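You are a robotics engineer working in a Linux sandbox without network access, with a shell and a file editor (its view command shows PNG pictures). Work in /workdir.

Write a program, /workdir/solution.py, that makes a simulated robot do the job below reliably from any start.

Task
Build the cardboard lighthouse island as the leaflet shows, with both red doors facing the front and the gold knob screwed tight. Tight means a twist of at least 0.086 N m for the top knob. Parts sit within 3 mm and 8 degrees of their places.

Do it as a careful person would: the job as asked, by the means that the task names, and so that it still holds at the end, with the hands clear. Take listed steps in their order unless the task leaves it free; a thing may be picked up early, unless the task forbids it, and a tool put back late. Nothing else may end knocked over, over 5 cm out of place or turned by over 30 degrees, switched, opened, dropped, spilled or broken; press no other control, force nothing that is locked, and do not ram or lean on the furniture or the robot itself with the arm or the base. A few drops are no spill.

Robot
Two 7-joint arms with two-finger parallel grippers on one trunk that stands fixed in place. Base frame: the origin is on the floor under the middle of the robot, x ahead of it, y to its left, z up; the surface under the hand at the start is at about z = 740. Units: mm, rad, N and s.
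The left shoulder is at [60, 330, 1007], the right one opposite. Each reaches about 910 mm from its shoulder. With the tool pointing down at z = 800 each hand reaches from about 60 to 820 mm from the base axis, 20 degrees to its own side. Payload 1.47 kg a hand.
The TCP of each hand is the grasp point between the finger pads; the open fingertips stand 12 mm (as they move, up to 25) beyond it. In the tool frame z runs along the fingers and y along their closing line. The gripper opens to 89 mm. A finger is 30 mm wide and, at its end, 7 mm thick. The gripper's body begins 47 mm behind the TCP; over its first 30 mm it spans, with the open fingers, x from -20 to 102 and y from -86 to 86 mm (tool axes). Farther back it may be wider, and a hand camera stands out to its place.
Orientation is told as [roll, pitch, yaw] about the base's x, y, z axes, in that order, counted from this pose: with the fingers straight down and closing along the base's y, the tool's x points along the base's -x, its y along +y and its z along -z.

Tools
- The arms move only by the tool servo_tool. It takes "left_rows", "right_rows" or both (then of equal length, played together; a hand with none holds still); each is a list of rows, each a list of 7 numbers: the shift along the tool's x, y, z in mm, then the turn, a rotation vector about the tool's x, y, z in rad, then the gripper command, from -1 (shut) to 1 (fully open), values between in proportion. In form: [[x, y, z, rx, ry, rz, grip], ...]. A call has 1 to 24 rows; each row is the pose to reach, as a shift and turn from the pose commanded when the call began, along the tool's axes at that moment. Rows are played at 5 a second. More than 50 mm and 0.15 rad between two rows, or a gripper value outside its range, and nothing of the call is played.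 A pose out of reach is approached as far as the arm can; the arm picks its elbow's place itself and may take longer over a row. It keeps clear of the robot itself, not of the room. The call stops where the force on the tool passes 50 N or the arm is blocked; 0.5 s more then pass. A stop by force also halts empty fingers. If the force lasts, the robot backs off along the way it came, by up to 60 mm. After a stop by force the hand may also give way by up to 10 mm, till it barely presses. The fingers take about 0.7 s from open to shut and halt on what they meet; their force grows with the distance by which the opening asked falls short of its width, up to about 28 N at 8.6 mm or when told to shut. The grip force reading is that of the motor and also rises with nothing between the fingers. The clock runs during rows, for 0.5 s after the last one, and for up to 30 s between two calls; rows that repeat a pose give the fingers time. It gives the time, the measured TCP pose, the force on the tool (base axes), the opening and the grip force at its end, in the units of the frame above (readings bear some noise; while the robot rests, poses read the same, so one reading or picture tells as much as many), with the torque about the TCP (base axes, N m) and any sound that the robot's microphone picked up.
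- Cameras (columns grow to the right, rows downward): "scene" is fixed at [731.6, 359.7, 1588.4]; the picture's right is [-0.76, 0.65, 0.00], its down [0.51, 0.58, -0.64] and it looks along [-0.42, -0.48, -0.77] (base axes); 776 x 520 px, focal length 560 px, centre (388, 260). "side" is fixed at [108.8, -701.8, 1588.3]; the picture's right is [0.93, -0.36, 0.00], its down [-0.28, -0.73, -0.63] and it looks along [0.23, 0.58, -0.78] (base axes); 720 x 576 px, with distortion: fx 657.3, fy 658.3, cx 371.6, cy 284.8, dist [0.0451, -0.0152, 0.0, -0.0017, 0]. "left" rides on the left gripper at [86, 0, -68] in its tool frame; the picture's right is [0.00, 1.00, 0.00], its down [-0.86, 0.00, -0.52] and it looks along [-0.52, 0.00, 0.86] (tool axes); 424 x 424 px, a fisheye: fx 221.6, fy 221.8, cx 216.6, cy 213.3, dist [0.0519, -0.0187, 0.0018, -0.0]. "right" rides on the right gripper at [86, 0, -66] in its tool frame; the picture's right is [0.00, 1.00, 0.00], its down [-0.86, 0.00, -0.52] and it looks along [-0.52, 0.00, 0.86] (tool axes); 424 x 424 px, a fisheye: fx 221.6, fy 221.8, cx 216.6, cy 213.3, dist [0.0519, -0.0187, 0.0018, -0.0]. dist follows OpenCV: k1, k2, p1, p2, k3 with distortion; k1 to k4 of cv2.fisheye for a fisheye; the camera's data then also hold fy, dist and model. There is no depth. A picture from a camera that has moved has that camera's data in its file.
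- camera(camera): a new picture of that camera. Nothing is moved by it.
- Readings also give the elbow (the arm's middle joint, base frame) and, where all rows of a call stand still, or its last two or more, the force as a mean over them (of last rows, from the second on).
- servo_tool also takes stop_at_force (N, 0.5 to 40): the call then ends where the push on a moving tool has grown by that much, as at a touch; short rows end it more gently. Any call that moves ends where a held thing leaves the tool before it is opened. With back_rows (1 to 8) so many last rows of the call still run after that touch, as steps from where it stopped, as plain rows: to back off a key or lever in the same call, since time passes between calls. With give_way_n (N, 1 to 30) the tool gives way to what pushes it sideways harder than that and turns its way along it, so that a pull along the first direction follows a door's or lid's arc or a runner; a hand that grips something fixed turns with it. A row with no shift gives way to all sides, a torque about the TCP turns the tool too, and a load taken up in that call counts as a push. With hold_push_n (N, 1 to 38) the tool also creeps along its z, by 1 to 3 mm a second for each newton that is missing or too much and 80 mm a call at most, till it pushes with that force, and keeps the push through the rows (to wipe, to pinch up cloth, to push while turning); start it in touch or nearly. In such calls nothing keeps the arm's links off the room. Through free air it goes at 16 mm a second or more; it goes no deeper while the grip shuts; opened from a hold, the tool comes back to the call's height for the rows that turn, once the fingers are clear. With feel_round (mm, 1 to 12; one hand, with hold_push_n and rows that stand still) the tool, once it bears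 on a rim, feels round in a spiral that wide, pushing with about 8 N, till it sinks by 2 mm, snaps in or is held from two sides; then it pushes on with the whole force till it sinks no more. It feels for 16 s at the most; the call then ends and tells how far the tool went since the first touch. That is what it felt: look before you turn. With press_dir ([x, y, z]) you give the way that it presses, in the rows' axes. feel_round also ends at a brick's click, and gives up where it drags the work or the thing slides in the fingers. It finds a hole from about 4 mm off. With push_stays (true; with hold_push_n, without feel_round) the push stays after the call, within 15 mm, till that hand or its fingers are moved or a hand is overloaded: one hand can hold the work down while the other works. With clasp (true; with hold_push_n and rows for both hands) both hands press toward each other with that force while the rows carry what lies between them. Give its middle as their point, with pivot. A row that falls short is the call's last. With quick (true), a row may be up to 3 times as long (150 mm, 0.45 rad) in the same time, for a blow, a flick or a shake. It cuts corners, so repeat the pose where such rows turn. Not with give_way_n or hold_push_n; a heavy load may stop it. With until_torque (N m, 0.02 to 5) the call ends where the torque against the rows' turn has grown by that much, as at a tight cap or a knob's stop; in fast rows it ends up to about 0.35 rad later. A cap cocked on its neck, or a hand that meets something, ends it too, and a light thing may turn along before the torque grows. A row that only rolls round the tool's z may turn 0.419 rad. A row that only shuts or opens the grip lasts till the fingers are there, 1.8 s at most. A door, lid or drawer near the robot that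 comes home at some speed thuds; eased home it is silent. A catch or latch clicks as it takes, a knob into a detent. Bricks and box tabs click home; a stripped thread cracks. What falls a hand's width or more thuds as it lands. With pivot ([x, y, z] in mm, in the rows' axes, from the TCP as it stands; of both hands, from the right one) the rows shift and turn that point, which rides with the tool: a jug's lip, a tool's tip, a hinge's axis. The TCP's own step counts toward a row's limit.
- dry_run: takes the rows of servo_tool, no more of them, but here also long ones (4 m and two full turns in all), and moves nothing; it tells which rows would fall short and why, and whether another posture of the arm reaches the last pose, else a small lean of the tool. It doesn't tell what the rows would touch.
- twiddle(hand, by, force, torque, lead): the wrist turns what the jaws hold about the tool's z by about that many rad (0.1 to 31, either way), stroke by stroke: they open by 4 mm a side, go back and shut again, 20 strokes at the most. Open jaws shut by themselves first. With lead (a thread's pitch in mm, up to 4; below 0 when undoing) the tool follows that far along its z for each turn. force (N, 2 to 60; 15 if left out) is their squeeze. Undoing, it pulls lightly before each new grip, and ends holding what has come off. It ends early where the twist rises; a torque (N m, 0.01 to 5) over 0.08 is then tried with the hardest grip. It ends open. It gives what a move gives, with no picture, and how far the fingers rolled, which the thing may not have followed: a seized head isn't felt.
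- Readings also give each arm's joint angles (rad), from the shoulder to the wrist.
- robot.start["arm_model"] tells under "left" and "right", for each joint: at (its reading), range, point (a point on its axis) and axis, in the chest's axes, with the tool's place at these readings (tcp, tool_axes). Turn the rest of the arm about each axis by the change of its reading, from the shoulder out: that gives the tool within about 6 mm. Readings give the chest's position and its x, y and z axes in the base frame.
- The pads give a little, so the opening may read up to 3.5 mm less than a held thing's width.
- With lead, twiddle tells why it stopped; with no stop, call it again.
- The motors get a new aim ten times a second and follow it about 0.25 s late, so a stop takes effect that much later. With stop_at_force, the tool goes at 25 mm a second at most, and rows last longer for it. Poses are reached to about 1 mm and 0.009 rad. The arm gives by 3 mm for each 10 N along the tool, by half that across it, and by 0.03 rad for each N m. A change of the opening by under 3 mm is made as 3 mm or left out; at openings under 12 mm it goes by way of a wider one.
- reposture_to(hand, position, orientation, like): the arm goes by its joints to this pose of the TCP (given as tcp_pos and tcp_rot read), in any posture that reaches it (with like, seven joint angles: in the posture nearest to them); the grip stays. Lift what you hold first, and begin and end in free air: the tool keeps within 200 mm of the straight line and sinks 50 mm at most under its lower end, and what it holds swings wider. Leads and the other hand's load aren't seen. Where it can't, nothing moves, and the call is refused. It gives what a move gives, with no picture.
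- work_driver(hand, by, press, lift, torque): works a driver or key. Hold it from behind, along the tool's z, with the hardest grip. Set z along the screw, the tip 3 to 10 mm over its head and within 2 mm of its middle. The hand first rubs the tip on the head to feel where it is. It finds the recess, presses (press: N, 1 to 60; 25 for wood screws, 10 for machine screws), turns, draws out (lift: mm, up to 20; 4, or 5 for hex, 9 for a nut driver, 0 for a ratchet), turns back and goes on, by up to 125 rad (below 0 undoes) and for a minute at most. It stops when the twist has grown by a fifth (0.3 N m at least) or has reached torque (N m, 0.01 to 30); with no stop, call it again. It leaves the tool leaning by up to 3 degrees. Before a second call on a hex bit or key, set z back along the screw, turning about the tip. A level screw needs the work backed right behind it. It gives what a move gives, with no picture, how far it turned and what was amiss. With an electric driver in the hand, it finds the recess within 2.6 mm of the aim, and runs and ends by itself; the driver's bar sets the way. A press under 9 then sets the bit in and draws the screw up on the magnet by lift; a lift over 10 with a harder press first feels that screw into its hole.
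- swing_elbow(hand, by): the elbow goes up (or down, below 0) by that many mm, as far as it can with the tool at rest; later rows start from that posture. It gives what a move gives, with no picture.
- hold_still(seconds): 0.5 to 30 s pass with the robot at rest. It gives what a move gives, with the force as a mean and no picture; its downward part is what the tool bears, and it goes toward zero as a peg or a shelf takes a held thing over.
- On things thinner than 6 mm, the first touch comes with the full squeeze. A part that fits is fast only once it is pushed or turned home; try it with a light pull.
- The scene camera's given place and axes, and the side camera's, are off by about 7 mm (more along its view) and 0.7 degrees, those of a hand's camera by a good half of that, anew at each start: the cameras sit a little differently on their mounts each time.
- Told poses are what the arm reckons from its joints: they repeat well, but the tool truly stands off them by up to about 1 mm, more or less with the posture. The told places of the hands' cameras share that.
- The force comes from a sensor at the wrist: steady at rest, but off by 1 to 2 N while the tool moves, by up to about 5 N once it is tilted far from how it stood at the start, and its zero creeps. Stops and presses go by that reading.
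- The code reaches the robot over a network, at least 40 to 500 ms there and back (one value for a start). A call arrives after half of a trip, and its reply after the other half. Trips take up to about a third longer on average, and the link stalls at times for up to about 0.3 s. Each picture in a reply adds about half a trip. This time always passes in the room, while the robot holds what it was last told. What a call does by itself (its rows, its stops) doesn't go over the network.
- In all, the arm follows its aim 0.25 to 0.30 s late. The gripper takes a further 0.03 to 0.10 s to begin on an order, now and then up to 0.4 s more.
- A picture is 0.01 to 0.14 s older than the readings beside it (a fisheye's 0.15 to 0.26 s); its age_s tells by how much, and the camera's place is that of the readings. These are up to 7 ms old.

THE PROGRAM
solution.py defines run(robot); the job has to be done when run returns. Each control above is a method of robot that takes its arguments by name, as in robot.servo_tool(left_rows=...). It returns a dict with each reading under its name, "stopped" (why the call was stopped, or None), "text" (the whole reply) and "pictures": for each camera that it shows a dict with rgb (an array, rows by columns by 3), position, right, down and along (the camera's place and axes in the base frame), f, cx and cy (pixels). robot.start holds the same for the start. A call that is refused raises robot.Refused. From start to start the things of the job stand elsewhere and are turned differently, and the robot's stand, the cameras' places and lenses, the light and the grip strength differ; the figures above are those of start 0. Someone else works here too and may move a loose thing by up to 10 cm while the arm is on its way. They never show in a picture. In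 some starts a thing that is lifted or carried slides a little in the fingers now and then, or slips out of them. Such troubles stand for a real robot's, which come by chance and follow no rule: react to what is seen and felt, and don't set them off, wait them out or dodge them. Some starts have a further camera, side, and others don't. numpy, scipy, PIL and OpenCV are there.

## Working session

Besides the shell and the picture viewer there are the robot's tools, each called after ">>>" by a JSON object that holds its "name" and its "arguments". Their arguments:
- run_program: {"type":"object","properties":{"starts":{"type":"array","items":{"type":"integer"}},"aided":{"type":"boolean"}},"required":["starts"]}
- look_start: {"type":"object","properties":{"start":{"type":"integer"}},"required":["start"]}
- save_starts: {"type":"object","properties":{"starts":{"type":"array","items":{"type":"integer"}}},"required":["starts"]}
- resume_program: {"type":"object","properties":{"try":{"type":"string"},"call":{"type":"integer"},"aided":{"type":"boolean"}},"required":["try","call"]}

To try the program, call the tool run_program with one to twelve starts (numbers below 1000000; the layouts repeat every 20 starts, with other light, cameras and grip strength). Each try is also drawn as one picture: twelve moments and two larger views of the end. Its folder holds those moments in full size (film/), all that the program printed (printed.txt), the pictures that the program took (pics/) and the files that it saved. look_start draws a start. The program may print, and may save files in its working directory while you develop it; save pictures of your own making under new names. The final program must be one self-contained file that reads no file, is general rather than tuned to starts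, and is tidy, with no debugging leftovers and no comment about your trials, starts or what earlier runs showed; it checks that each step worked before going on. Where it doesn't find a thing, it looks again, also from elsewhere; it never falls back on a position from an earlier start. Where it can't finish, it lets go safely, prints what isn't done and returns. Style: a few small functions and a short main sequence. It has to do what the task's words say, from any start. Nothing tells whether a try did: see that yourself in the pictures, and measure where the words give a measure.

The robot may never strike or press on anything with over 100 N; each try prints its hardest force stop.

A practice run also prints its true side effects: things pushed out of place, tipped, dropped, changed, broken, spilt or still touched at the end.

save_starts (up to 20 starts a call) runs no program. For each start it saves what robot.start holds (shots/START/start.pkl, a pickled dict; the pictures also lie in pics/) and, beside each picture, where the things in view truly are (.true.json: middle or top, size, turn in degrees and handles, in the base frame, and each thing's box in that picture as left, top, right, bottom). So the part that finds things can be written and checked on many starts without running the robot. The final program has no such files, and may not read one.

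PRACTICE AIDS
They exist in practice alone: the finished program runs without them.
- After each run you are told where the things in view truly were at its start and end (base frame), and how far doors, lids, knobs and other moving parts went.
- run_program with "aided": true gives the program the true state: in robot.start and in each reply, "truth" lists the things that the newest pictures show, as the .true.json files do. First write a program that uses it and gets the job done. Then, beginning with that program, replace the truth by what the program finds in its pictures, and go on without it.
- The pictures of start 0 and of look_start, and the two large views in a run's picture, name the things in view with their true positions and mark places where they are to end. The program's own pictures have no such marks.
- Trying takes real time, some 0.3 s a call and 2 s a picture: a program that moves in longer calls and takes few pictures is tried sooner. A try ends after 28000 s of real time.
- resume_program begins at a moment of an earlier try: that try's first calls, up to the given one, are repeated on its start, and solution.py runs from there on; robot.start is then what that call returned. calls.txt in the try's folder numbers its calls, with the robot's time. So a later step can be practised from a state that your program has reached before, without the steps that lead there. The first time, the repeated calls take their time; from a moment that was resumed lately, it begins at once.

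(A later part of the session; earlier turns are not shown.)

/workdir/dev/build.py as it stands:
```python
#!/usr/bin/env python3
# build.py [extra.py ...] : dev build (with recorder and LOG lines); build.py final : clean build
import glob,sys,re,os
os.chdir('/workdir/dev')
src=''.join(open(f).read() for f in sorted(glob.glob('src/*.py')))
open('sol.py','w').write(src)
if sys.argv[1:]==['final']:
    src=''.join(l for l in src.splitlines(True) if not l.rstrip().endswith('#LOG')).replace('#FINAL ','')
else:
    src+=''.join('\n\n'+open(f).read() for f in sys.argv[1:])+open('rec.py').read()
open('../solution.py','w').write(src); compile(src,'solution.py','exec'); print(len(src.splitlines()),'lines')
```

```bash
cd /workdir/dev; cat src/80_job.py
```

```text
# ---------------------------------------------------------------- taking parts


def face_door(table, thing):
    """The thing as seen from near, its frame turned to its door, and whether that door was seen."""
    hand = table.nearer_hand(thing.middle)
    for more in 0, np.pi, np.pi / 2, -np.pi / 2:
        view = table.peek(hand, thing.middle, yaw_of(thing.pose) + more)
        thing = table.confirm(thing, [view])
        others = [(other.part, other.pose) for other in table.loose if other is not thing]
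        turned = door_pose(thing, [view], table.screens + others)
        if turned is not None:
            thing.pose = turned
            return thing, True
    return thing, False


def plan_taking_over(table, room, giver, held, width):
    """The other hand's plan to set the next part, with a grasp that it can get while the giver holds the part so."""
    taker, step = table.other(giver), table.steps[0]
    meeting = functools.partial(plan_meeting, table, giver, held, width)
    return Plan(taker, room, step, seat=table.board @ step.place, suits=meeting)


def plan_standing(table, room, hand, held, width):
    """The poses (one or none) of a hand that stands the next part, held so, on a free spot of the mat."""
    tools = frame(table.free_spot(room, hand)) @ [spin(yaw * DEG) @ held for yaw in range(0, 360, 15)]
    tool = best_pose(hand, room, tools, width, 3, 60)[1]
    return [] if tool is None or PARTS[table.steps[0].name].stem else [tool]


def choose_plan(table, step, thing, oriented=True):
    """The best plan to take a thing, and what has to follow before it can be set: nothing, set_down or hand_over.

    A thing whose door hasn't been seen isn't oriented; it can only be set down where the door shows."""
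    room, seat = table.room(without=thing), table.board @ step.place
    for seat, test, sequel in [(seat, None, None), (None, plan_standing, set_down),
                               (None, plan_taking_over, hand_over), (None, None, set_down)]:
        plans = [Plan(hand, room, step, thing.pose, seat, test and functools.partial(test, table, room, hand))
                 for hand in table.hands if oriented or sequel is set_down]
        if any(plans):
            return min(filter(None, plans), key=lambda plan: plan.cost - (plan.hand.goal is not None)
                       + 0.006 * norm(plan.hand.shoulder - thing.middle)), sequel
    return None, None


def plan_drag(table, thing):
    """The hand, the pose of its shut fingertips on top of a thing, and the shift toward open ground; or None."""
    def hindrance(shift):
        blocked = sum((room.over(points + share * shift)[:, 0] > points[:, 2] + 2).mean() for share in (0.3, 0.6, 1))
        return 300 * blocked + room.crowding(top + shift)

    room, points = table.room(without=thing), apply(thing.pose, thing.part.points)
    top = np.append(thing.middle[:2], max(solid.top(thing.pose, thing.middle, 2) for solid in thing.part.solids))
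    leans = np.vstack([ring(angle * DEG, 0, count=count) for angle, count in ((0, 3), (12, 8), (25, 12), (40, 12))])
    upright = [spin(yaw * DEG) @ DOWN @ up(-fingertip(0)) for yaw in range(0, 360, 20)]
    tools = [frame(top, lean) @ tool for lean in leans for tool in upright]
    for shift in sorted(ring(35, 0, count=16), key=hindrance)[:4]:
        for hand in table.nearer_hand(top), table.other(table.nearer_hand(top)):
            clear = [tool for tool in tools if room.rise(hand, frame(shift) @ tool, hand_points(0))[0] < 2]
            tool = best_pose(hand, room, np.reshape(clear, (-1, 4, 4)), 0, 2, 40)[1]
            if tool is not None:
                return hand, tool, shift
    return None


def drag(table, thing):
    """Draws a thing that can't be grasped a little way, by pressing lightly on its top."""
    plan = plan_drag(table, thing)
    if not plan:
        table.forget(thing)
        raise Trouble(f'no hand reaches the {thing.name}')
    hand, tool, shift = plan
    print('   drag', hand.name, tool[:3, 3], shift, split_lean(tool)[1] / DEG)  #LOG
    hand.asked = 0
    table.travel(hand, up(25) @ tool)
    hand.go(up(-5) @ tool, step=2, stop_at_force=1.5)
    hand.go(frame(shift) @ hand.pose, step=3, hold_push_n=4, press_dir=(-hand.pose[2, :3]).tolist())
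    hand.rise(40)
    table.forget(thing)
    raise Moved(f'the {thing.name} had to be drawn into the open', thing.middle + shift)


def loosen(hand, bare_weight):
    """Stands the load upright in its hole and draws it halfway out, making sure that the holder doesn't come along."""
    pose = hand.pose @ hand.load.pose
    hole, from_hole = apply(pose, (0, 0, 8)), spin(yaw_of(pose)) @ up(-8) @ inv(hand.load.pose)
    for lean in np.vstack([np.zeros(3), ring(2 * DEG, 0, count=4)]):
        tool = frame(hole, lean) @ from_hole
        hand.move(tool, up(9) @ tool, step=2)
        if hand.weigh() < bare_weight + 0.4:
            print('      weight', round(-hand.reply[hand.name + '_ft_force'][2] - bare_weight, 2))  #LOG
            return
        print('      HEAVY', round(-hand.reply[hand.name + '_ft_force'][2] - bare_weight, 2))  #LOG
        hand.go(tool, step=2, stop_at_force=3)
    hand.let_go()
    raise Moved('the holder comes along', hole)


def grip(table, plan, thing, lift=24):
    """Closes the fingers on a thing and lifts it a little."""
    hand, closing = plan.hand, plan.take[:3, 1]
    outward = unit((0, 0, 1) - closing[2] * closing)
    clearance = max(apply(thing.pose, thing.part.corners)[:, 2].max() + 33 - plan.take[2, 3], 15)
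    hand.asked = plan.width + GAP
    table.travel(hand, frame(outward * clearance) @ plan.take)
    if not hand.go(plan.take, step=8, stop_at_force=5) and not hand.is_at(plan.take):
        raise Trouble(f'the fingers met something beside the {thing.name}')
    in_hole = thing.part.stem and tilt_of(thing.pose) < 10 * DEG
    bare_weight = hand.weigh() if in_hole else 0
    if not hand.close_on(plan.width):
        raise Trouble(f'the fingers did not close on the {thing.name}')
    hand.load = Thing(thing.name, inv(hand.pose) @ plan.take @ inv(plan.grasp))
    hand.load.pose[1, 3] = inv(plan.grasp)[1, 3]
    table.forget(thing)
    if in_hole:
        loosen(hand, bare_weight)
    hand.move(frame(outward * lift) @ hand.pose, step=8)
    hand.check_load()


def see_load(hand, touching=False):
    """Looks at what the hand holds and follows it if it has slid in the fingers; returns the view.

    A picture tells little about the distance, so the load is hardly moved along the line of sight. A far slide is
    looked for only in free air, and not for the sail, which shows its edge."""
    def fitted(across, pitch, sigma, reaches):
        pivot = view.tool @ facing @ frame((across, 0, 0), (0, pitch, 0))
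        pose, support = fit_pose([view], load.part, pivot @ inv(facing) @ load.pose, sigma, reaches, (), pivot)
        moved = inv(view.tool) @ pose @ inv(load.pose)
        doubt = 0.004 * norm(apply(moved, load.middle) - load.middle) + 0.3 * norm(turn_of(moved))
        return support.mean() - doubt, moved

    view, load = hand.look(), hand.load
    hand.check_load()
    sight = load.middle - hand.mount[:3, 3]
    facing = frame(load.middle, (0, np.arctan2(sight[0], sight[2]), 0))
    fits = [fitted(0, 0, [1, 1, 0.03, 0.005, 0.01, 0.005], (4, 3, 2, 1.5, 1.5))]
    doubtful = fits[0][0] < 0.65 and not touching and load.name != 'sail'
    for across, pitch in itertools.product((-8, -4, 0, 4, 8), (-0.2, 0, 0.2)) if doubtful else ():
        merit, moved = fitted(across, pitch, [2, 1, 0.2, 0.01, 0.06, 0.01], (6, 4, 3, 2, 1.5))
        fits.append((merit - 0.06, moved))
    merit, moved = max(fits, key=lambda found: found[0])
    print(f'      held {fits[0][0]:.2f}/{merit:.2f}', np.r_[apply(moved, load.middle) - load.middle, turn_of(moved) / DEG].round(1), hand.opening)  #LOG
    if merit < LEAST_MATCH:
        raise Misheld(f'the {load.name} lies wrongly in the fingers')
    load.pose = moved @ load.pose
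    return view


def hand_over(table, giver):
    """Passes a part to the other hand, which takes it so that it can set it."""
    taker, name, held = table.other(giver), giver.load.name, inv(giver.load.pose)
    plan = plan_taking_over(table, table.room(), giver, held, giver.width)
    if not plan:
        raise Misheld(f'the {name} cannot be passed to the {taker.name} hand')
    offer, take = plan_meeting(table, giver, held, giver.width, plan.grasp, plan.width)
    grasp = inv(offer @ giver.load.pose) @ take
    table.travel(giver, offer)
    see_load(giver)
    offered = Thing(name, giver.pose @ giver.load.pose)
    taker.asked = plan.width + GAP + 6
    taker.move(offered.pose @ grasp @ up(-60))
    views, sigma = [taker.look()], np.array([4, 4, 4, 0.02, 0.02, 0.02])
    screens = [(Shape(fingers(round(giver.width))), giver.pose)]
    offered = refit(fit_silhouette(offered, views, sigma), views, screens, sigma / 4, (3, 2, 1.5))
    print(f'      offered {offered.match:.2f}', offered.middle - apply(giver.pose, giver.load.middle), [round(norm(split_lean(t)[1]) / DEG) for t in (offer, taker.pose)], round(giver.wound(offer) / DEG), round(taker.wound(taker.pose) / DEG))  #LOG
    taken = taker.go(offered.pose @ grasp, step=8, stop_at_force=4) and taker.close_on(plan.width)
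    if taken:
        taker.load = Thing(name, inv(grasp))
    leaving = giver if taken else taker
    leaving.let_go()
    leaving.move(leaving.pose @ up(-70), step=15)
    table.park(leaving)
    if not taken:
        raise Trouble(f'the {name} could not be passed on')


def look_closely(table, step, thing):
    """The thing as the hand that is to take it sees it, from where it will come and, if it is slim, from the side."""
    plan, _ = choose_plan(table, step, thing)
    hand = plan.hand if plan else table.nearer_hand(thing.middle)
    yaws = [split_lean(plan.take)[0] if plan else 0]
    if thing.part.stem or thing.tilted:
        yaws.insert(0, yaws[0] + np.pi / 2 * hand.side * np.sign(np.pi - hand.wound(tool_at(thing.middle, yaws[0]))))
    hand.asked = min(plan.width + GAP, OPEN) if plan and not thing.part.stem else OPEN
    return table.confirm(thing, [table.peek(hand, thing.middle, yaw) for yaw in yaws])


def take(table, step, attempt):
    """Finds a step's part and gets it into a hand that can set it.

    A fallen knob is stood up first, since only a grip from above is exact enough for its short stud."""
    thing = table.find(step.name, attempt)
    thing, oriented = face_door(table, thing) if thing.part.door else (look_closely(table, step, thing), True)
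    plan, sequel = choose_plan(table, step, thing, oriented)
    if not plan:
        return drag(table, thing)
    hand = plan.hand  #LOG
    print(f'   plan {sequel and sequel.__name__} {hand.name} cost {plan.cost:.1f} match {thing.match:.2f} lean', round(norm(split_lean(plan.take)[1]) / DEG), 'wound', round(hand.wound(plan.take) / DEG), inv(plan.grasp)[:3, 3].round(), thing.middle.round(1), 'tilt', round(tilt_of(thing.pose) / DEG))  #LOG
    grip(table, plan, thing)
    if sequel is hand_over:
        hand_over(table, plan.hand)
    if sequel is set_down or step.name == 'gold knob' and thing.tilted:
        set_down(table, table.carrier)
        raise Trouble(f'the {step.name} had to be put down for a better grip')


# ---------------------------------------------------------------- setting parts

NEAR_MISSES = np.vstack([np.zeros((2, 3)), ring(1.1, 0, count=5), ring(2.3, 0, count=8)])


def aim(table, step, hand, place, stuck=False):
    """Looks at the load and the base; returns the tool's pose with the load at a place on the board.

    A load that is stuck lies where the line of sight to it meets the peg's axis, or else the peg's top."""
    view, load = see_load(hand, stuck), hand.load
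    pose = view.tool @ load.pose
    board = table.see_board(view, apply(table.board @ place, (0, 0, step.meets)), [(load.part, pose)])
    if stuck:
        miss, sight = (board @ place - pose)[:3, 3], (pose - view.camera)[:3, 3] / (pose - view.camera)[2, 3]
        rise = miss[:2] @ sight[:2] / (sight[:2] @ sight[:2] + 0.1)
        rise = rise if rise - miss[2] < step.caught else miss[2] + step.meets
        print(f'      stuck at {-miss[2]:.1f} > {rise - miss[2]:.1f} meets {step.meets:.1f}', (sight * rise - miss)[:2])  #LOG
        load.pose = inv(view.tool) @ frame(sight * np.clip(rise, -7, 7)) @ pose
    seated = board @ place @ inv(load.pose)
    hand.mount = up(0.4 * (board - table.board)[2, 3]) @ hand.mount
    return seated


def line_up(table, step, hand):
    """Carries the load over its place; returns that place on the board and the tool's pose for it."""
    may_rise, headroom = seat_limits(step)
    for _ in range(3):
        tools = alike(step.name, table.board @ step.place) @ inv(hand.load.pose)
        tool = best_pose(hand, table.room(), tools, hand.width, may_rise + 3, headroom - 12)[1]
        if tool is None:
            raise Misheld(f'the {step.name} cannot be set as it is held')
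        place = inv(table.board) @ tool @ hand.load.pose
        table.travel(hand, up(step.stroke + 20) @ tool)
        seated = aim(table, step, hand, place)
        if norm((seated - tool)[:3, 3]) < 5 and norm(turn_of(seated @ inv(tool))) < 4 * DEG:
            return place, seated
    raise Misheld(f'the {step.name} keeps sliding in the fingers')


def lower(step, hand, seated, lowest, force):
    """Lowers the load, slowly where it meets its peg or hole, till it is down or stuck."""
    for _ in range(4):
        heights = [(hand.pose - seated)[2, 3]]
        while heights[-1] > lowest:
            heights.append(max(heights[-1] - (1.2 if -4 < heights[-1] - step.meets < 10 else 4), lowest))
        if hand.go(*[up(z) @ seated for z in heights], stop_at_force=force - 1):
            break
        touched = hand.pose[2, 3]
        hand.press_down(force)
        if hand.pose[2, 3] > touched - 1.2:
            break
    print(f'      push left {(hand.pose - seated)[2, 3]:.1f} lowest {lowest:.1f} meets {step.meets:.1f}', (hand.pose - seated)[:2, 3], hand.reply[hand.name + '_ft_force'])  #LOG
    hand.check_load()


def push_on(table, step, hand):
    """Sets the load as far down as the hand has room, trying round about if it catches, and lets go."""
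    place, seated = line_up(table, step, hand)
    points = hand_points(round(hand.width), round(hand.width + GAP))
    lowest = max(min(table.room().rise(hand, seated, points)[0], seat_limits(step)[0] + 2), step.rests - 1)
    hand.move(up(step.stroke + 8) @ seated, step=8)
    for number, miss in enumerate(NEAR_MISSES):
        on, force = (hand.pose - seated)[2, 3] < step.caught, min(4 + number / 2, 7)
        lower(step, hand, seated if on else frame(miss) @ seated, lowest, force)
        if (hand.pose - seated)[2, 3] > lowest + 2.5:
            seated = aim(table, step, hand, place, stuck=True)
        if (hand.pose - seated)[2, 3] < max(lowest + 3.2, step.caught if on else 0):
            hand.let_go()
            return hand.rise(50)
        if (hand.pose - seated)[2, 3] > step.caught:
            hand.go(up(force + 1) @ hand.pose)
    raise Misheld(f"the {step.name} doesn't go on")


def see_seat(table, step, view):
    """A step's place as a view shows it, and the part as it is seen there; a tree may look as green as the island."""
    seat, part = table.board @ step.place, PARTS[step.name]
    seat = table.see_board(view, seat[:3, 3], [(part, seat)]) @ step.place
    tilt = 0.05 if part.stem else 0.02
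    seen = refit(Thing(step.name, seat @ up(step.rests / 2)), [view], table.screens,
                 [0.7, 0.7, 3, tilt, tilt, 0.05], (6, 4, 3, 2, 1.5), seat, least_colour=0.3 * (part.colour == 'fir'))
    print(f'      seated {seen.match:.2f}', (inv(seat) @ seen.pose)[:3, 3], turn_of(inv(seat) @ seen.pose) / DEG)  #LOG
    return seat, seen


def is_seated(table, step, hand, yaws):
    """Whether the part sits at its place, as seen from where the hand is (None) or with one of the yaws."""
    least = 0.22 if step.name == 'fir tree' else 0.45
    for yaw in yaws:
        top = apply(table.board @ step.place, (0, 0, PARTS[step.name].height))
        seat, seen = see_seat(table, step, hand.look() if yaw is None else table.peek(hand, top, yaw))
        if seen.match > least and norm((seen.pose - seat)[:3, 3]) < 4.5 + step.rests:
            return True
    return False


def mind_door(table, step):
    """Looks at a seated part's door from the front, and turns the part on its rod till the door faces that way."""
    hand = table.nearer_hand(table.spot_of(step))
    for distance in 85, 80, 90, 70, 100:
        hand.asked = OPEN
        view = table.peek(hand, apply(table.board @ step.place, (-distance, 0, 0)), yaw_of(table.board))
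        seat, seen = see_seat(table, step, view)
        turned = door_pose(seen, [view], table.screens)
        if turned is None:
            continue
        askew = yaw_of(inv(seat) @ turned)
        print(f'      door {askew / DEG:.1f}')  #LOG
        if abs(askew) < 4 * DEG or seen.part.turns != ROUND:
            return
        thing = Thing(step.name, seat @ spin(askew))
        plans = [Plan(each, table.room(), step, thing.pose, seat) for each in table.hands]
        plan = min(plans, key=lambda plan: plan.cost)
        if not plan:
            break
        print(f'   plan {plan.hand.name} cost {plan.cost:.1f} lean', round(norm(split_lean(plan.take)[1]) / DEG), 'wound', round(plan.hand.wound(plan.take) / DEG), inv(plan.grasp)[:3, 3].round())  #LOG
        grip(table, plan, thing, lift=1.5)
        plan.hand.go(up(1.5) @ seat @ inv(plan.hand.load.pose))
        plan.hand.let_go()
        plan.hand.rise(50)
    raise Trouble(f"the {step.name}'s door doesn't face the front")


def tighten(table, step):
    """Screws the knob down with the fingers, centring them anew every two turns."""
    hand, rolled = table.nearer_hand(table.spot_of(step)), 0
    hand.width, hand.asked = 24.5, 24.5 + GAP
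    view = table.peek(hand, apply(table.board @ step.place, (0, 0, 15)), hand.yaw_for(table.board[:3, 3], np.pi))
    for _ in range(7):
        seat = table.see_board(view, table.spot_of(step)) @ step.place
        hand.go(tool_at(apply(seat, (0, 0, 34)), split_lean(hand.pose)[0]), step=8, stop_at_force=6)
        hand.order('twiddle', hand=hand.name, by=12, torque=0.13, lead=1)
        stopped, rolled = hand.reply['stopped'], rolled + hand.reply['fingers rolled']
        hand.let_go()
        view = hand.look()
        seen = refit(Thing(step.name, seat @ up(2)), [view], [], [0.7, 0.7, 3, 0.01, 0.01, 0], (6, 4, 3, 2, 1.5))
        gap = (seen.pose - seat)[2, 3]
        print(f'      twiddle {rolled:.1f} gap {gap:.1f} match {seen.match:.2f}', stopped, (hand.pose - seat)[:3, 3])  #LOG
        if stopped and 'torque asked' in stopped and (gap < 3 or rolled > 30):
            return hand.rise(50)
        if stopped:
            raise Trouble(f'the knob stopped early ({stopped})')
    raise Trouble("the knob doesn't get tight")


# ---------------------------------------------------------------- the job


def set_down(table, hand):
    """Stands or else lays the load on a free spot of the mat."""
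    room, load = table.room(), hand.load
    lying = hand.upright_at(table.free_spot(room, hand) + (0, 0, 40), np.pi / 2)
    tool = [*plan_standing(table, room, hand, inv(load.pose), hand.width), lying][0]
    table.travel(hand, up(40) @ tool)
    hand.go(up(-20) @ tool, step=2, stop_at_force=3)
    table.loose.append(Thing(load.name, hand.pose @ load.pose, 0.5))
    hand.let_go()
    hand.rise(50)


def clear_hands(table, keep_load):
    """Gets the hands free and out of the way."""
    for hand in table.hands:
        if hand.load and not hand.holds:
            hand.load = None
        if hand.holds and not hand.load:
            hand.set_fingers(hand.opening + GAP)
        hand.unwind()
        table.park(hand)
    for hand in table.hands:
        if hand.load and not keep_load:
            set_down(table, hand)
            table.park(hand)


def mind_boat(table):
    """Looks whether the sail has drawn the boat off its pegs; if so, the boat is the next step again."""
    step = table.take_back('boat')
    if is_seated(table, step, table.nearer_hand(table.spot_of(step)), [0, np.pi / 2, -np.pi / 2]):
        return table.tick_off()
    print('The boat is off its pegs.')
    table.look_around(table.spot_of(step))


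def recover(table, trouble, attempt):
    """Frees the hands and finds again what a trouble may have moved."""
    for hand in table.hands:
        hand.shunned += [hand.goal] if hand.goal is not None else []
        hand.goal = None
        if hand.load:
            hand.go(hand.within_reach(up(30) @ hand.pose), step=8)
    clear_hands(table, keep_load=attempt % 2 == 1 and not isinstance(trouble, Misheld))
    if isinstance(trouble, BaseMoved):
        table.board = table.find_base()
    if isinstance(trouble, Moved):
        table.look_around(np.append(trouble.point[:2], table.floor(trouble.point)))
    if table.steps[0].name == 'sail' and not table.carrier:
        mind_boat(table)


def set_part(table, step, attempt):
    """Gets a step's part to its place, going on from however the last attempt ended."""
    if not table.carrier:
        if attempt and is_seated(table, step, table.nearer_hand(table.spot_of(step)), [attempt - 1]):
            return
        take(table, step, attempt)
    hand = table.carrier
    push_on(table, step, hand)
    yaw = split_lean(hand.pose)[0]
    if not is_seated(table, step, hand, [None, 0, yaw + np.pi / 2, yaw - np.pi / 2]):
        raise Moved(f'the {step.name} is not at its place', table.spot_of(step))


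def do_step(table, step, attempt):
    set_part(table, step, attempt)
    if PARTS[step.name].door:
        mind_door(table, step)
    if step.name == 'gold knob':
        tighten(table, step)
    table.tick_off()


def advance(table):
    """Gets one step further in the leaflet, trying again as long as that makes sense."""
    print('==', table.steps[0].name, table.hands[0].robot.n, round(max(h.reply['time_s'] for h in table.hands)))  #LOG
    done, last = len(table.done), None
    for hand in table.hands:
        hand.goal, hand.shunned = None, []
    for attempt in range(24):
        try:
            if last:
                recover(table, last, attempt)
            while len(table.done) <= done:
                do_step(table, table.steps[0], attempt)
            return
        except Trouble as trouble:
            print(f'Trouble with the {table.steps[0].name}: {trouble}.')
            last = trouble
    raise last


def give_up(table, trouble):
    print(f'Stopping: {trouble}. Not done:', ', '.join(step.name for step in table.steps) or 'clearing the hands')
    if table.site is not None:
        with contextlib.suppress(Trouble):
            clear_hands(table, keep_load=False)


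def run(robot):
    table = Table(robot)
    finish(table)  #LOG
def finish(table):  #LOG
    try:
        if not table.done:  #LOG
            table.begin()  #LOG
        #FINAL table.begin()
        while table.steps:
            save_state(table, len(table.steps))  #LOG
            advance(table)
        clear_hands(table, keep_load=False)
        print('The lighthouse island is built.')
    except Exception as trouble:
        print(__import__('traceback').format_exc()[-900:])  #LOG
        give_up(table, trouble)
```

```bash
cd /workdir/dev; python3 build.py final; python3 lint.py; wc -l ../solution.py; ls ../runs/043_start244 ../runs/043_start244/* | head -50; sed -n 25,66p ../runs/043_start244/log.txt
```

```text
1887 lines
big fit 25
big see_load 25
unused run
undefined set()
1887 ../solution.py
../runs/043_start244/calls.txt
../runs/043_start244/film.png
../runs/043_start244/log.txt
../runs/043_start244/printed.txt
../runs/043_start244/solution.py
../runs/043_start244/state_1.pkl
../runs/043_start244/state_10.pkl
../runs/043_start244/state_11.pkl
../runs/043_start244/state_12.pkl
../runs/043_start244/state_13.pkl
../runs/043_start244/state_14.pkl
../runs/043_start244/state_15.pkl
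../runs/043_start244/state_16.pkl
../runs/043_start244/state_17.pkl
../runs/043_start244/state_18.pkl
../runs/043_start244/state_19.pkl
../runs/043_start244/state_2.pkl
../runs/043_start244/state_20.pkl
../runs/043_start244/state_3.pkl
../runs/043_start244/state_4.pkl
../runs/043_start244/state_5.pkl
../runs/043_start244/state_6.pkl
../runs/043_start244/state_7.pkl
../runs/043_start244/state_8.pkl
../runs/043_start244/state_9.pkl
../runs/043_start244/states.txt

../runs/043_start244:
calls.txt
film.png
log.txt
printed.txt
solution.py
state_1.pkl
state_10.pkl
state_11.pkl
state_12.pkl
state_13.pkl
state_14.pkl
state_15.pkl
state_16.pkl
state_17.pkl
state_18.pkl
state_19.pkl
state_2.pkl
state_20.pkl
state_3.pkl
state_4.pkl
state_5.pkl
state_6.pkl
== tower foot 62 125
      again tower foot 0.74>0.67 [ 0.65 -0.78  0.  ]
      again tower roof 0.48>0.61 [ 1.11 -0.72 -0.  ]
      red 0.55 0.42 -0.03
   plan None left cost 2.6 match 0.67 lean 0 wound 179 [ 0.  0. 29.] [466.5 206.9 759.2] tilt 0
      grip 58 58.0 18.9 [-0.5, 0.4, -0.2]
      held 0.69/0.69 [-1.1  0.5 -1.   0.3 -0.1 -0. ] 58.0
      board 0.84 n 622 [ 0.88 -0.38  0.49] [-2.82  0.85  2.08]
      push left 107.3 lowest 107.0 meets 161.7 [0.61 0.1 ] [-0.7, 0.3, -0.8]
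      board 0.77 n 843 [-0.41 -0.67 -0.58] [-0.66  1.61 -2.3 ]
      seated 0.80 [0.38 0.74 1.39] [-1.12  0.33  0.2 ]
      board 0.81 n 686 [0.41 1.06 0.02] [-0.49 -1.27  1.88]
      seated 0.63 [0.24 0.19 0.38] [-0.39  0.73  0.07]
      red 0.59 0.54 -0.09
      door 1.0
== large white drum 82 213
      again large white drum 0.67>0.63 [-0.05  0.02  0.01]
      again chimney pot 0.36>0.72 [ 0.48  0.27 -0.  ]
   plan None left cost 2.2 match 0.63 lean 0 wound 178 [ 0.  0. 26.] [510.8 313.6 757.2] tilt 0
      grip 53 51.5 18.7 [-1.0, 0.8, -0.5]
      held 0.71/0.71 [-0.3  0.7 -0.3 -0.   0.1  0. ] 51.5
      board 0.86 n 852 [-0.87 -0.19 -0.2 ] [-1.44 -2.38 -1.14]
      push left 90.2 lowest 90.0 meets 141.7 [0.12 0.32] [0.9, 0.3, -1.0]
      board 0.84 n 826 [ 0.89 -0.55 -0.4 ] [-2.7  -2.2  -3.25]
      seated 0.28 [ 0.59 -0.98  3.38] [-0.34  0.39 -0.49]
      board 0.79 n 818 [ 0.46  0.43 -0.11] [-1.88 -1.81  0.44]
      seated 0.00 [-0.63 -0.09  2.5 ] [-0.37 -0.13  0.12]
      board 0.76 n 937 [-0.62 -0.42 -0.43] [-1.7   3.22  0.03]
      seated 0.40 [0.77 0.16 2.37] [-0.25  0.22  0.5 ]
      board 0.78 n 748 [0.35 0.21 0.04] [-1.08 -2.96  0.6 ]
      seated 0.00 [-0.24 -0.35  2.31] [-0.32 -0.54  0.72]
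Trouble with the large white drum: the large white drum is not at its place.
      again tower roof 0.61>0.49 [-0.82  0.52  0.  ]
      again boat 0.71>0.66 [ 0.42 -0.31  0.  ]
      again middle red drum 0.73>0.67 [ 0.36 -0.97  0.  ]
      again buoy 0.60>0.58 [ 0.08 -0.81  0.  ]
      again chimney pot 0.50>0.39 [-0.13 -0.15  0.  ]
      new chimney pot 0.39 [639.01 -78.17 757.19] 0
      board 0.78 n 818 [ 0.31  0.01 -0.01] [-1.78 -1.57 -0.6 ]
      seated 0.00 [-0.63 -0.12  2.47] [-0.5   0.09  0.34]
      again tower roof 0.49>0.44 [-0.18 -0.22  0.  ]
      again boat 0.66>0.66 [ 0.01 -0.08  0.  ]
```

```bash
cd /workdir/dev; cat src/30_view.py src/40_find.py
```

```text
# ---------------------------------------------------------------- pictures and edge fitting

HUES = {'tan': (0, 0.03), 'pale': (-0.18, -0.22), 'red': (0.75, -0.12), 'orange': (0.37, 0.49), 'yellow': (0, 0.7),
        'green': (-0.62, 0.24), 'blue': (-0.7, -0.55)}


def camera_frame(picture):
    u, _, v = np.linalg.svd(np.array([picture['right'], picture['down'], picture['along']], float).T)
    T = frame(picture['position'])
    T[:3, :3] = u @ v
    return T


def sample(image, pixels):
    pixels = np.asarray(pixels, np.float32)
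    rows = pixels.reshape(len(pixels), -1, 2)
    return cv2.remap(image, rows, None, cv2.INTER_LINEAR).reshape(pixels.shape[:-1] + image.shape[2:])


def grown(mask, pixels):
    return ndimage.binary_dilation(mask, iterations=pixels)


class View:
    """A hand camera's picture with the poses of the tool and the camera; tan is the mat's usual tone in it."""

    def __init__(self, picture, tool, mount, opening, tan=None):
        self.lens = {key: picture[key] for key in ('f', 'fy', 'cx', 'cy', 'dist')}
        self.rgb = picture['rgb'].astype(np.float32)
        self.tool, self.camera, self.tan = tool, tool @ mount, tan
        self.screens = [(Shape(fingers(round(opening)) + [PALM]), tool)]

    def contrast(self):
        """Brightness and two colour differences at twice the size, for finding edges."""
        red, green, blue = np.moveaxis(self.rgb, -1, 0)
        contrast = np.dstack([(red + green + blue) / 3, (red - green) * 1.2, (blue - (red + green) / 2) * 1.2])
        return cv2.resize(contrast, None, fx=2, fy=2, interpolation=cv2.INTER_CUBIC)

    def tones(self):
        """Two measures of hue and one of brightness for each pixel."""
        smooth = cv2.GaussianBlur(self.rgb, (0, 0), 0.7)
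        red, green, blue = np.moveaxis(np.log(smooth + 4) + 0.45 * (smooth / 255) ** 6, -1, 0)
        return np.dstack([red - green, green - blue, (red + green + blue) / 3])

    def mat_tones(self, board):
        points = apply(board, grid((-200, 140), (-350, 350), 0, 8).reshape(-1, 3))
        return sample(self.tones(), self.pixels(points))[self.sees(points, [(BASE, board), (LEAFLET, board)])]

    def colours(self):
        """A mask for each colour of the parts, judged against the tan of the mat."""
        tone = self.tones() - self.tan
        near = tone[(norm(tone[..., :2], axis=-1) < 0.07) & (abs(tone[..., 2]) < 0.7)]
        tone = tone - (np.median(near, 0) if len(near) > 3000 else 0)
        nearest = np.argmin([norm(tone[..., :2] - hue, axis=-1) for hue in HUES.values()], 0)
        masks = {name: nearest == i for i, name in enumerate(HUES)}
        masks['gold'] = norm(tone[..., :2] - (0.1, 0.47), axis=-1) < 0.23
        masks['black'] = masks['pale'] & (tone[..., 2] < -0.3)
        masks['grey'] = masks['pale'] & (abs(tone[..., 2] + 0.2) < 0.75)
        cool = masks['tan'] & (tone[..., :2].sum(-1) < -0.1) & (tone[..., 2] > -0.55)
        seam = grown(masks['blue'], 4) & grown(masks['tan'] & ~cool, 4)
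        masks['cream'] = (cool | masks['pale'] & (tone[..., 2] > -1)) & ~seam
        masks['pale'] &= tone[..., 2] > -0.55
        bright = np.log(self.rgb[..., 1] + 4)
        grain = cv2.GaussianBlur(abs(bright - cv2.GaussianBlur(bright, (0, 0), 1.5)), (0, 0), 2.5)
        patches = ndimage.label(ndimage.binary_opening(masks['green'] & (grain < 0.03), iterations=4))[0]
        shore = grown(ndimage.binary_opening(masks['blue'], iterations=2), 8)
        lawn = (patches > 0) & (np.bincount(patches.ravel(), 1 + 8 * shore.ravel())[patches] > 2500)
        masks['fir'] = masks['green'] & ~grown(lawn, 4)
        return {name: mask.astype(np.uint8) for name, mask in masks.items()}

    def project(self, points):
        """Pixels of points given in the camera's frame."""
        lens, k = self.lens, self.lens['dist']
        off_axis = np.hypot(points[..., 0], points[..., 1]) + 1e-9
        angle = np.arctan2(off_axis, points[..., 2]).clip(0, 1.6)
        bent = angle * (1 + k[0] * angle ** 2 + k[1] * angle ** 4 + k[2] * angle ** 6 + k[3] * angle ** 8)
        return points[..., :2] * (bent / off_axis)[..., None] * (lens['f'], lens['fy']) + (lens['cx'], lens['cy'])

    def pixels(self, points):
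        return self.project(apply(inv(self.camera), points))

    def sees(self, points, screens=()):
        """Which points lie in the picture, hidden neither by the hand nor by (shape, pose) screens."""
        pixels, size = self.pixels(points), np.array(self.rgb.shape[1::-1])
        seen = (norm(pixels - size / 2, axis=1) < 0.53 * size[0]) & ((pixels > 4) & (pixels < size - 5)).all(1)
        for shape, pose in [*self.screens, *screens]:
            back = inv(pose)
            seen[seen] = ~shape.hides(apply(back, points[seen]), apply(back, self.camera[:3, 3]))
        return seen

    def colour_counts(self, part, pose):
        """The pixels of a part's colour and all pixels, in its silhouette and in a band round it, but for the stem."""
        def silhouette(solids):
            filled = np.zeros(mask.shape, np.uint8)
            for pixels in solids:
                cv2.fillConvexPoly(filled, cv2.convexHull(np.int32((pixels - low) * 16)), 1, shift=4)
            return filled

        corners = [self.pixels(apply(pose, solid.corners)) for solid in part.solids]
        body, stem = corners[:len(part.coloured)], corners[len(part.coloured):]
        low = np.maximum(np.vstack(body).min(0).astype(int) - 5, 0)
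        high = np.maximum(np.vstack(body).max(0).astype(int) + 6, 0)
        mask = self.colours[part.colour][low[1]:high[1], low[0]:high[0]]
        if min(mask.shape) < 8:
            return np.zeros(4)
        inside = silhouette(body)
        band = cv2.dilate(inside, np.ones((7, 7))) - inside
        inside, band = (region > silhouette(stem) for region in (inside, band))
        return np.array([mask[inside].sum(), inside.sum(), mask[band].sum(), band.sum()], float)

    def edges(self, pixels, normals, reach):
        """The offset (px) and strength of the likeliest edge along each normal."""
        steps = np.arange(-reach - 1, reach + 1.01, 0.25)
        line = pixels[:, None] + steps[:, None] * normals[:, None]
        along = (normals[:, ::-1] * (1, -1))[:, None]
        profile = sum(sample(self.contrast, (line + a * along) * 2 + 0.5) for a in (-0.8, 0, 0.8)) / 3
        slope, steps = norm(profile[:, 6:] - profile[:, :-6], axis=-1), steps[4:-4]
        peaks = (slope[:, 1:-1] >= slope[:, :-2]) & (slope[:, 1:-1] >= slope[:, 2:])
        merit = peaks * slope[:, 1:-1] * np.exp(-(steps / reach) ** 2)
        best, row = merit.argmax(1), np.arange(len(pixels))
        a, b, c = (slope[row, best + i] for i in range(3))
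        fine = np.clip(0.5 * (a - c) / np.minimum(a - 2 * b + c, -1e-6), -1, 1)
        return steps[best] + 0.25 * fine, b * peaks[row, best]


def match_outline(view, shape, to_camera, screens, reach):
    """A shape's visible outline points, the picture's edges next to them, the normals and weights."""
    eye = inv(to_camera)[:3, 3]
    distance = norm(eye - shape.corners.mean(0))
    points, directions = shape.outline(eye, max(distance / 130, np.ptp(shape.corners, axis=0).max() / 90))
    seen = view.sees(apply(view.camera @ to_camera, points), screens)
    points, directions = points[seen], directions[seen]
    if not len(points):
        return points, np.zeros((0, 2)), np.zeros((0, 2)), np.zeros(0), np.zeros(0)
    pixels = view.project(apply(to_camera, points))
    tangents = view.project(apply(to_camera, points + 0.2 * directions)) - pixels
    normals = unit(tangents)[:, ::-1] * (1, -1)
    offsets, strengths = view.edges(pixels, normals, reach)
    return points, pixels + offsets[:, None] * normals, normals, np.clip((strengths - 3) / 18, 0, 1), offsets


def fit(sights, placing, sigma, reaches):
    """Fits parameters with prior 0 +- sigma to the edges in (view, shape, screens) sights.

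    placing(parameters) gives each shape's pose in its camera's frame. Returns the parameters and, for each
    outline point, how well it lies on an edge (0 to 1)."""
    sigma = np.asarray(sigma, float)
    x = np.zeros(len(sigma))

    def misses(at):
        return np.concatenate([((view.project(apply(T, m[0])) - m[1]) * m[2]).sum(1)
                               for (view, _, _), T, m in zip(sights, placing(at * sigma), matches)])

    for reach in reaches:
        matches = [match_outline(view, shape, T, screens, reach)
                   for (view, shape, screens), T in zip(sights, placing(x * sigma))]
        trust, miss = np.concatenate([m[3] for m in matches]), misses(x)
        if len(miss) < 10:
            return x * sigma, np.zeros(1)
        slopes = np.stack([misses(x + step) - miss for step in 1e-3 * np.eye(len(x))], 1) / 1e-3
        step = np.zeros(len(x))
        for _ in range(6):
            weights = trust / (1 + ((miss + slopes @ step) / (0.25 * reach)) ** 2) / (0.4 * reach) ** 2
            step = -np.linalg.solve(slopes.T @ (slopes * weights[:, None]) + np.eye(len(x)),
                                    slopes.T @ (weights * miss) + x)
        x += step
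    return x * sigma, np.sqrt(trust) * np.exp(-((miss + slopes @ step) / 0.7) ** 2)


def fit_pose(views, shape, pose, sigma, reaches, screens=(), pivot=None):
    """Refines a pose by shifts along and turns about the axes of a pivot frame, by default at the shape's middle."""
    pivot = frame(apply(pose, shape.middle)) if pivot is None else pivot
    before, after = [inv(view.camera) @ pivot for view in views], inv(pivot) @ pose

    def placing(x):
        moved = frame(x[:3], x[3:]) @ after
        return [T @ moved for T in before]

    x, support = fit([(view, shape, screens) for view in views], placing, sigma, reaches)
    return pivot @ frame(x[:3], x[3:]) @ after, support


def spot_base(view):
    """The board's rough pose from the blue sea and the green island in it, or None."""
    step = 3
    plane = grid((50, 950), (-600, 600), MAT_GUESS + SEA, step)
    red, green, blue = np.moveaxis(sample(view.rgb, view.pixels(plane)) + 8, -1, 0)
    sea, land = (blue > 1.5 * red) & (blue > 1.1 * green), (green > 1.3 * red) & (green > 1.1 * blue)
    both = cv2.morphologyEx((sea | land).astype(np.uint8), cv2.MORPH_CLOSE, np.ones((3, 3)))
    count, labels = cv2.connectedComponents(cv2.morphologyEx(both, cv2.MORPH_OPEN, np.ones((5, 5))))
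    worth = [min((sea & (labels == i)).sum(), (land & (labels == i)).sum()) for i in range(1, count)]
    if max(worth, default=0) * step ** 2 < 8000:
        return None
    patch = labels == 1 + np.argmax(worth)
    middle, size, angle = cv2.minAreaRect(plane[patch & sea][:, :2].astype(np.float32))
    if abs(max(size) - 249) > 30 or abs(min(size) - 179) > 25:
        return None
    yaw = angle * DEG + (np.pi / 2 if size[0] > size[1] else 0)
    if (plane[patch & land][:, :2].mean(0) - middle) @ (np.cos(yaw), np.sin(yaw)) < 0:
        yaw += np.pi
    return frame((*middle, MAT_GUESS), (0, 0, wrap(yaw)))


def fit_mount(sights, told, error_of):
    """The camera's place on the hand, the errors of the joints' readings and the board's pose.

    sights are (view, the board's pose in its camera, weight); error_of gives what joint errors do to a view."""
    def unpack(x):
        return told @ frame(4 * x[:3], 0.007 * x[3:6]), 0.002 * x[6:13], start @ frame(x[13:16], (0, 0, x[16] / 100))

    def misses(x):
        mount, errors, board = unpack(x)
        gaps = [(inv(board) @ error_of(view, errors) @ view.tool @ mount @ seen, w) for view, seen, w in sights]
        return np.concatenate([x[:13], x[15:16]] + [w * np.r_[T[:3, 3] / 0.4, turn_of(T) / 0.004] for T, w in gaps])

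    start = sights[0][0].camera @ sights[0][1]
    start = frame((*start[:2, 3], MAT_GUESS), (0, 0, yaw_of(start)))
    return unpack(optimize.least_squares(misses, np.zeros(17), loss='soft_l1').x)


def calibrate_views(views, told, error_of):
    """Sets the views' cameras right; returns the camera's place on the hand and the board's pose, or None."""
    guesses = [spot_base(view) for view in views[:4]]
    for doubt, reaches in (10, (8, 6, 4, 3, 2, 1.5)), (3, (5, 4, 3, 2, 1.5)), (2, (3, 2, 1.5)):
        fits = [(view, *fit_pose([view], BASE, guess, [doubt] * 3 + [0.015] * 3, reaches))
                for view, guess in zip(views, guesses) if guess is not None]
        sights = [(view, inv(view.camera) @ pose, min(support.sum() / 700, 1))
                  for view, pose, support in fits if support.mean() > 0.6]
        if len(sights) < 3:
            return None
        mount, errors, board = fit_mount(sights, told, error_of)
        for view in views:
            view.camera = error_of(view, errors) @ view.tool @ mount
        guesses = [board] * len(views)
    print('   calibration', np.round([s.mean() for _, _, s in fits], 2), errors * 1000, board[:3, 3], mount[:3, 3])  #LOG
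    return mount, board


# ---------------------------------------------------------------- finding parts

LEAST_MATCH, FAIR_MATCH, SURE_MATCH = 0.25, 0.4, 0.55


class Thing:
    """A part at a pose, with how well the pictures match it (0 to 1) and how much of them it explains."""

    def __init__(self, name, pose, match=1.0, evidence=0.0):
        self.name, self.part, self.pose, self.match, self.evidence = name, PARTS[name], pose, match, evidence

    @property
    def middle(self):
        return apply(self.pose, self.part.middle)

    @property
    def tilted(self):
        return abs(self.pose[2, 2]) < np.cos(6 * DEG)

    @property
    def lies(self):
        """Whether the thing lies squarely on one of its sides."""
        return (self.part.sides @ self.pose[2, :3]).min() < 1e-9 - 1

    def covers(self, point, margin=8):
        """Whether a point lies within the thing's outline as seen from above."""
        return any(solid.top(self.pose, point, margin) > -np.inf for solid in self.part.coloured)


def best_views(views, points, screens, count=4):
    """The nearest views that show most of the points."""
    distances = [norm(view.camera[:3, 3] - points.mean(0)) for view in views]
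    clear = [i for i in np.argsort(distances) if views[i].sees(points, screens).mean() > 0.7]
    return [views[i] for i in clear[:count] if distances[i] < 1.6 * distances[clear[0]]]


def colour_match(views, part, pose):
    """The share of a part's silhouettes that has its colour, less that of the bands round them."""
    hits, area, spill, band = sum(view.colour_counts(part, pose) for view in views)
    return hits / max(area, 1) - spill / max(band, 1)


def fit_silhouette(thing, views, sigma):
    """Moves a thing till its silhouette covers its colour best."""
    def moved(x):
        return frame(thing.middle + x[:3] * sigma[:3], x[3:] * sigma[3:]) @ frame(-thing.middle) @ thing.pose

    best = optimize.minimize(lambda x: 0.004 * x @ x - colour_match(views, thing.part, moved(x)), np.zeros(6),
                             method='Nelder-Mead', options={'initial_simplex': np.eye(7, 6) - 0.15, 'maxfev': 160})
    return Thing(thing.name, moved(best.x))


def refit(thing, views, screens, sigma, reaches, pivot=None, least_colour=0):
    pivot = frame(thing.middle) if pivot is None else pivot
    pose, support = fit_pose(views, thing.part, thing.pose, sigma, reaches, screens, pivot)
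    colour = np.sqrt(max(colour_match(views, thing.part, pose), least_colour))
    return Thing(thing.name, pose, colour * support.mean(), colour * (support - 0.33).sum())


def spots(views, screens, backdrops, table_height, plane, colours, quorum):
    """Colour and middle of each patch on a grid of points that a quorum of the views agree on.

    What is seen against one of the backdrops doesn't count."""
    def weight(view):
        rays = points - view.camera[:3, 3]
        behind = points + rays * (table_height - 1 - points[:, 2:]) / np.minimum(rays[:, 2:], -1)
        return (view.sees(points, screens) & view.sees(behind, backdrops)) / norm(rays, axis=1) ** 4

    points, step = plane.reshape(-1, 3), norm((plane[0, 0] - plane[0, 1])[:2])
    weights = np.array([weight(view) for view in views])
    weights = (weights / (weights.sum(0) + 1e-13)).reshape(len(views), *plane.shape[:2])
    pixels = [view.pixels(plane) for view in views]
    for colour in colours:
        share = sum(w * sample(view.colours[colour], at) for view, w, at in zip(views, weights, pixels))
        depth = ndimage.gaussian_filter(ndimage.distance_transform_edt(ndimage.binary_fill_holes(share > quorum)), 1)
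        peaks = (depth == ndimage.maximum_filter(depth, 30 // step)) & (depth * step > 3) & (depth * step < 36)
        for peak in map(tuple, np.argwhere(peaks)):
            core = (norm(plane - plane[peak], axis=-1) < 25) & (depth > 0.7 * depth[peak])
            if peaks[peak]:
                peaks[core] = False
                yield colour, plane[core].mean(0)


def resting(name, floor, spot, turn):
    """A part that is turned so and rests at a spot; floor gives the heights under points."""
    part, pose = PARTS[name], turn.copy()
    pose[:2, 3] = (spot - apply(turn, part.middle))[:2]
    corners = apply(pose, np.vstack([part.corners, (part.corners + np.roll(part.corners, 9, 0)) / 2]))
    return Thing(name, up(np.max(floor(corners) - corners[:, 2])) @ pose)


def standing_guesses(name, floor, spot):
    """The ways a part may stand at a spot, level, in the holder or over an edge, with the doubt in height and tilt."""
    part, around = PARTS[name], ring(28, 0, count=16)
    uphill = unit((floor(spot + around) - floor(spot)) @ around)
    on_edge = floor(spot + 28 * uphill) > floor(spot - 6 * uphill) + 1
    for yaw in np.arange(0, 360 / part.turns, 30) * DEG:
        for raised in (0, HOLDER_BOTTOM, HOLDER_BOTTOM - HOLDER_TOP) if part.stem else (0,):
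            level = resting(name, floor, spot, spin(yaw))
            level.pose[2, 3] = floor(spot) + raised
            yield level, (0.5, 0.03) if part.stem else (0.05, 0.003)
        for lean in (14 * DEG, 26 * DEG) if on_edge else ():
            yield resting(name, floor, spot, frame(turn=lean * np.cross(uphill, (0, 0, 1))) @ spin(yaw)), (1.5, 0.08)


def lying_guesses(name, floor, spot):
    """The ways in which a part may lie or stand on its head on level ground at a spot."""
    for side, yaw in itertools.product(PARTS[name].sides, range(0, 360, 20)):
        yield resting(name, floor, spot, spin(yaw * DEG) @ frame(turn=turn_between(side, (0, 0, -1)))), (0, 0)


def leaning_guesses(name, floor, spot):
    """Rough ways in which a fallen part may lean on something at a spot."""
    part = PARTS[name]
    tilts = (35, 65, 90) if part.plain else (35, 65, 90, 115, 150)
    for yaw, tilt, roll in itertools.product(range(0, 360, 30), tilts, range(0, 360 // part.turns, 45)):
        turn = spin(yaw * DEG) @ frame(turn=(0, tilt * DEG, 0)) @ spin(roll * DEG)
        yield resting(name, floor, spot, turn), (3, 0.12)


def is_steady(thing, floor):
    """Whether a thing neither floats nor sinks in, and has its middle over where it touches the floor."""
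    points = apply(thing.pose, thing.part.points)
    gap = (points[:, 2] - floor(points, -2)).min()
    touching = cv2.convexHull(np.float32(points[points[:, 2] - floor(points, 2) < gap + 2.5, :2]))
    return abs(gap) < 3 and cv2.pointPolygonTest(touching, thing.middle[:2].tolist(), True) > -2.5


def best_fit(views, screens, floor, guesses, count):
    """Fits so many of the guesses that cover their colour best; returns the best fit in a list, if there is one."""
    scored = [(colour_match(views, thing.part, thing.pose), thing, doubt) for thing, doubt in guesses]
    fits = []
    for colour, thing, (height, tilt) in sorted(scored, key=lambda guess: -guess[0])[:count]:
        sigma = np.array([5, 5, height, tilt, tilt, 0.3])
        if colour > 0.15:
            fits.append(refit(fit_silhouette(thing, views, sigma), views, screens, sigma / 4, (3, 2, 1.5)))
        if colour > 0.25 and height < 2:
            fits.append(refit(thing, views, screens, sigma, (5, 4, 3, 2, 1.5)))
    for thing in fits:
        if tilt_of(thing.pose) > 10 * DEG:
            trust = 0.4 if not is_steady(thing, floor) else 0.85 if thing.lies else 0.7
            thing.evidence, thing.match = thing.evidence * trust, thing.match * min(trust + 0.3, 1)
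    return sorted(fits, key=lambda thing: -thing.evidence)[:1]


def identify(views, screens, floor, spot, names, lost):
    """Fits of the named parts at a spot; if none of them stands there plainly, the lost ones may have fallen."""
    around = ring(15, spot[2], spot, 8)
    around[:, 2] = np.maximum(spot[2], floor(around) + 2)
    views, fits = best_views(views, around, screens), []
    best = functools.partial(best_fit, views, screens, floor)
    for name in names if views else ():
        fits += best(standing_guesses(name, floor, spot), 3)
    fallen = [name for name in lost if name in names and views and all(thing.match < SURE_MATCH for thing in fits)]
    for name, guesses in itertools.product(fallen, (lying_guesses, leaning_guesses)):
        for rough in best(guesses(name, floor, spot), 3):
            if rough.match > 0.1:
                fits += [rough] + best(guesses(name, floor, rough.middle), max(24 // PARTS[name].turns, 8))
                fits += best(standing_guesses(name, floor, rough.middle), 3)
    return fits


def wall_redness(views, screens, part, poses, heights):
    """For each of a part's poses, how red its wall is at these heights where the door would be."""
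    depth, half_width = part.door
    patch = [(-depth, y, z) for y in np.linspace(-half_width, half_width, 7) for z in heights]
    points, outward = np.array([apply(pose, patch) for pose in poses]), -np.array(poses)[:, :3, 0]
    red, weight = np.zeros(len(poses)), np.zeros(len(poses))
    for view in views:
        rays = view.camera[:3, 3] - points.mean(1)
        facing = (unit(rays) * outward).sum(1) * view.sees(points.mean(1), screens)
        share = (facing > 0.25) * facing / norm(rays, axis=1) ** 4
        tint = np.log(sample(view.rgb, view.pixels(points)) + 4).mean(1) @ (1, -1, 0) - view.tan[0]
        red, weight = red + share * tint, weight + share
    return red / (weight + 1e-20)


def door_pose(thing, views, screens):
    """A thing's pose with the door on its -x side and reaching to its underside; None if no view shows the door."""
    part, redness = thing.part, functools.partial(wall_redness, views, screens, thing.part)
    turns = np.arange(0, 360, 2 if part.turns == ROUND else 180) * DEG
    red = redness([thing.pose @ spin(turn) for turn in turns], part.height / 2 + np.arange(-4, 4, 2))
    if red.max() < 0.12:
        return None
    near = (abs(wrap(turns - turns[red.argmax()])) < 0.5) * (red - 0.6 * red.max()).clip(0)
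    pose = thing.pose @ spin(np.angle(near @ np.exp(1j * turns)))
    flipped = pose @ part.flip @ spin(np.pi)
    low, high = redness([pose, flipped], (2.5, 3.5))
    print('      red', round(red.max(), 2), round(low, 2), round(high, 2))  #LOG
    return flipped if high > low + 0.2 else pose
```

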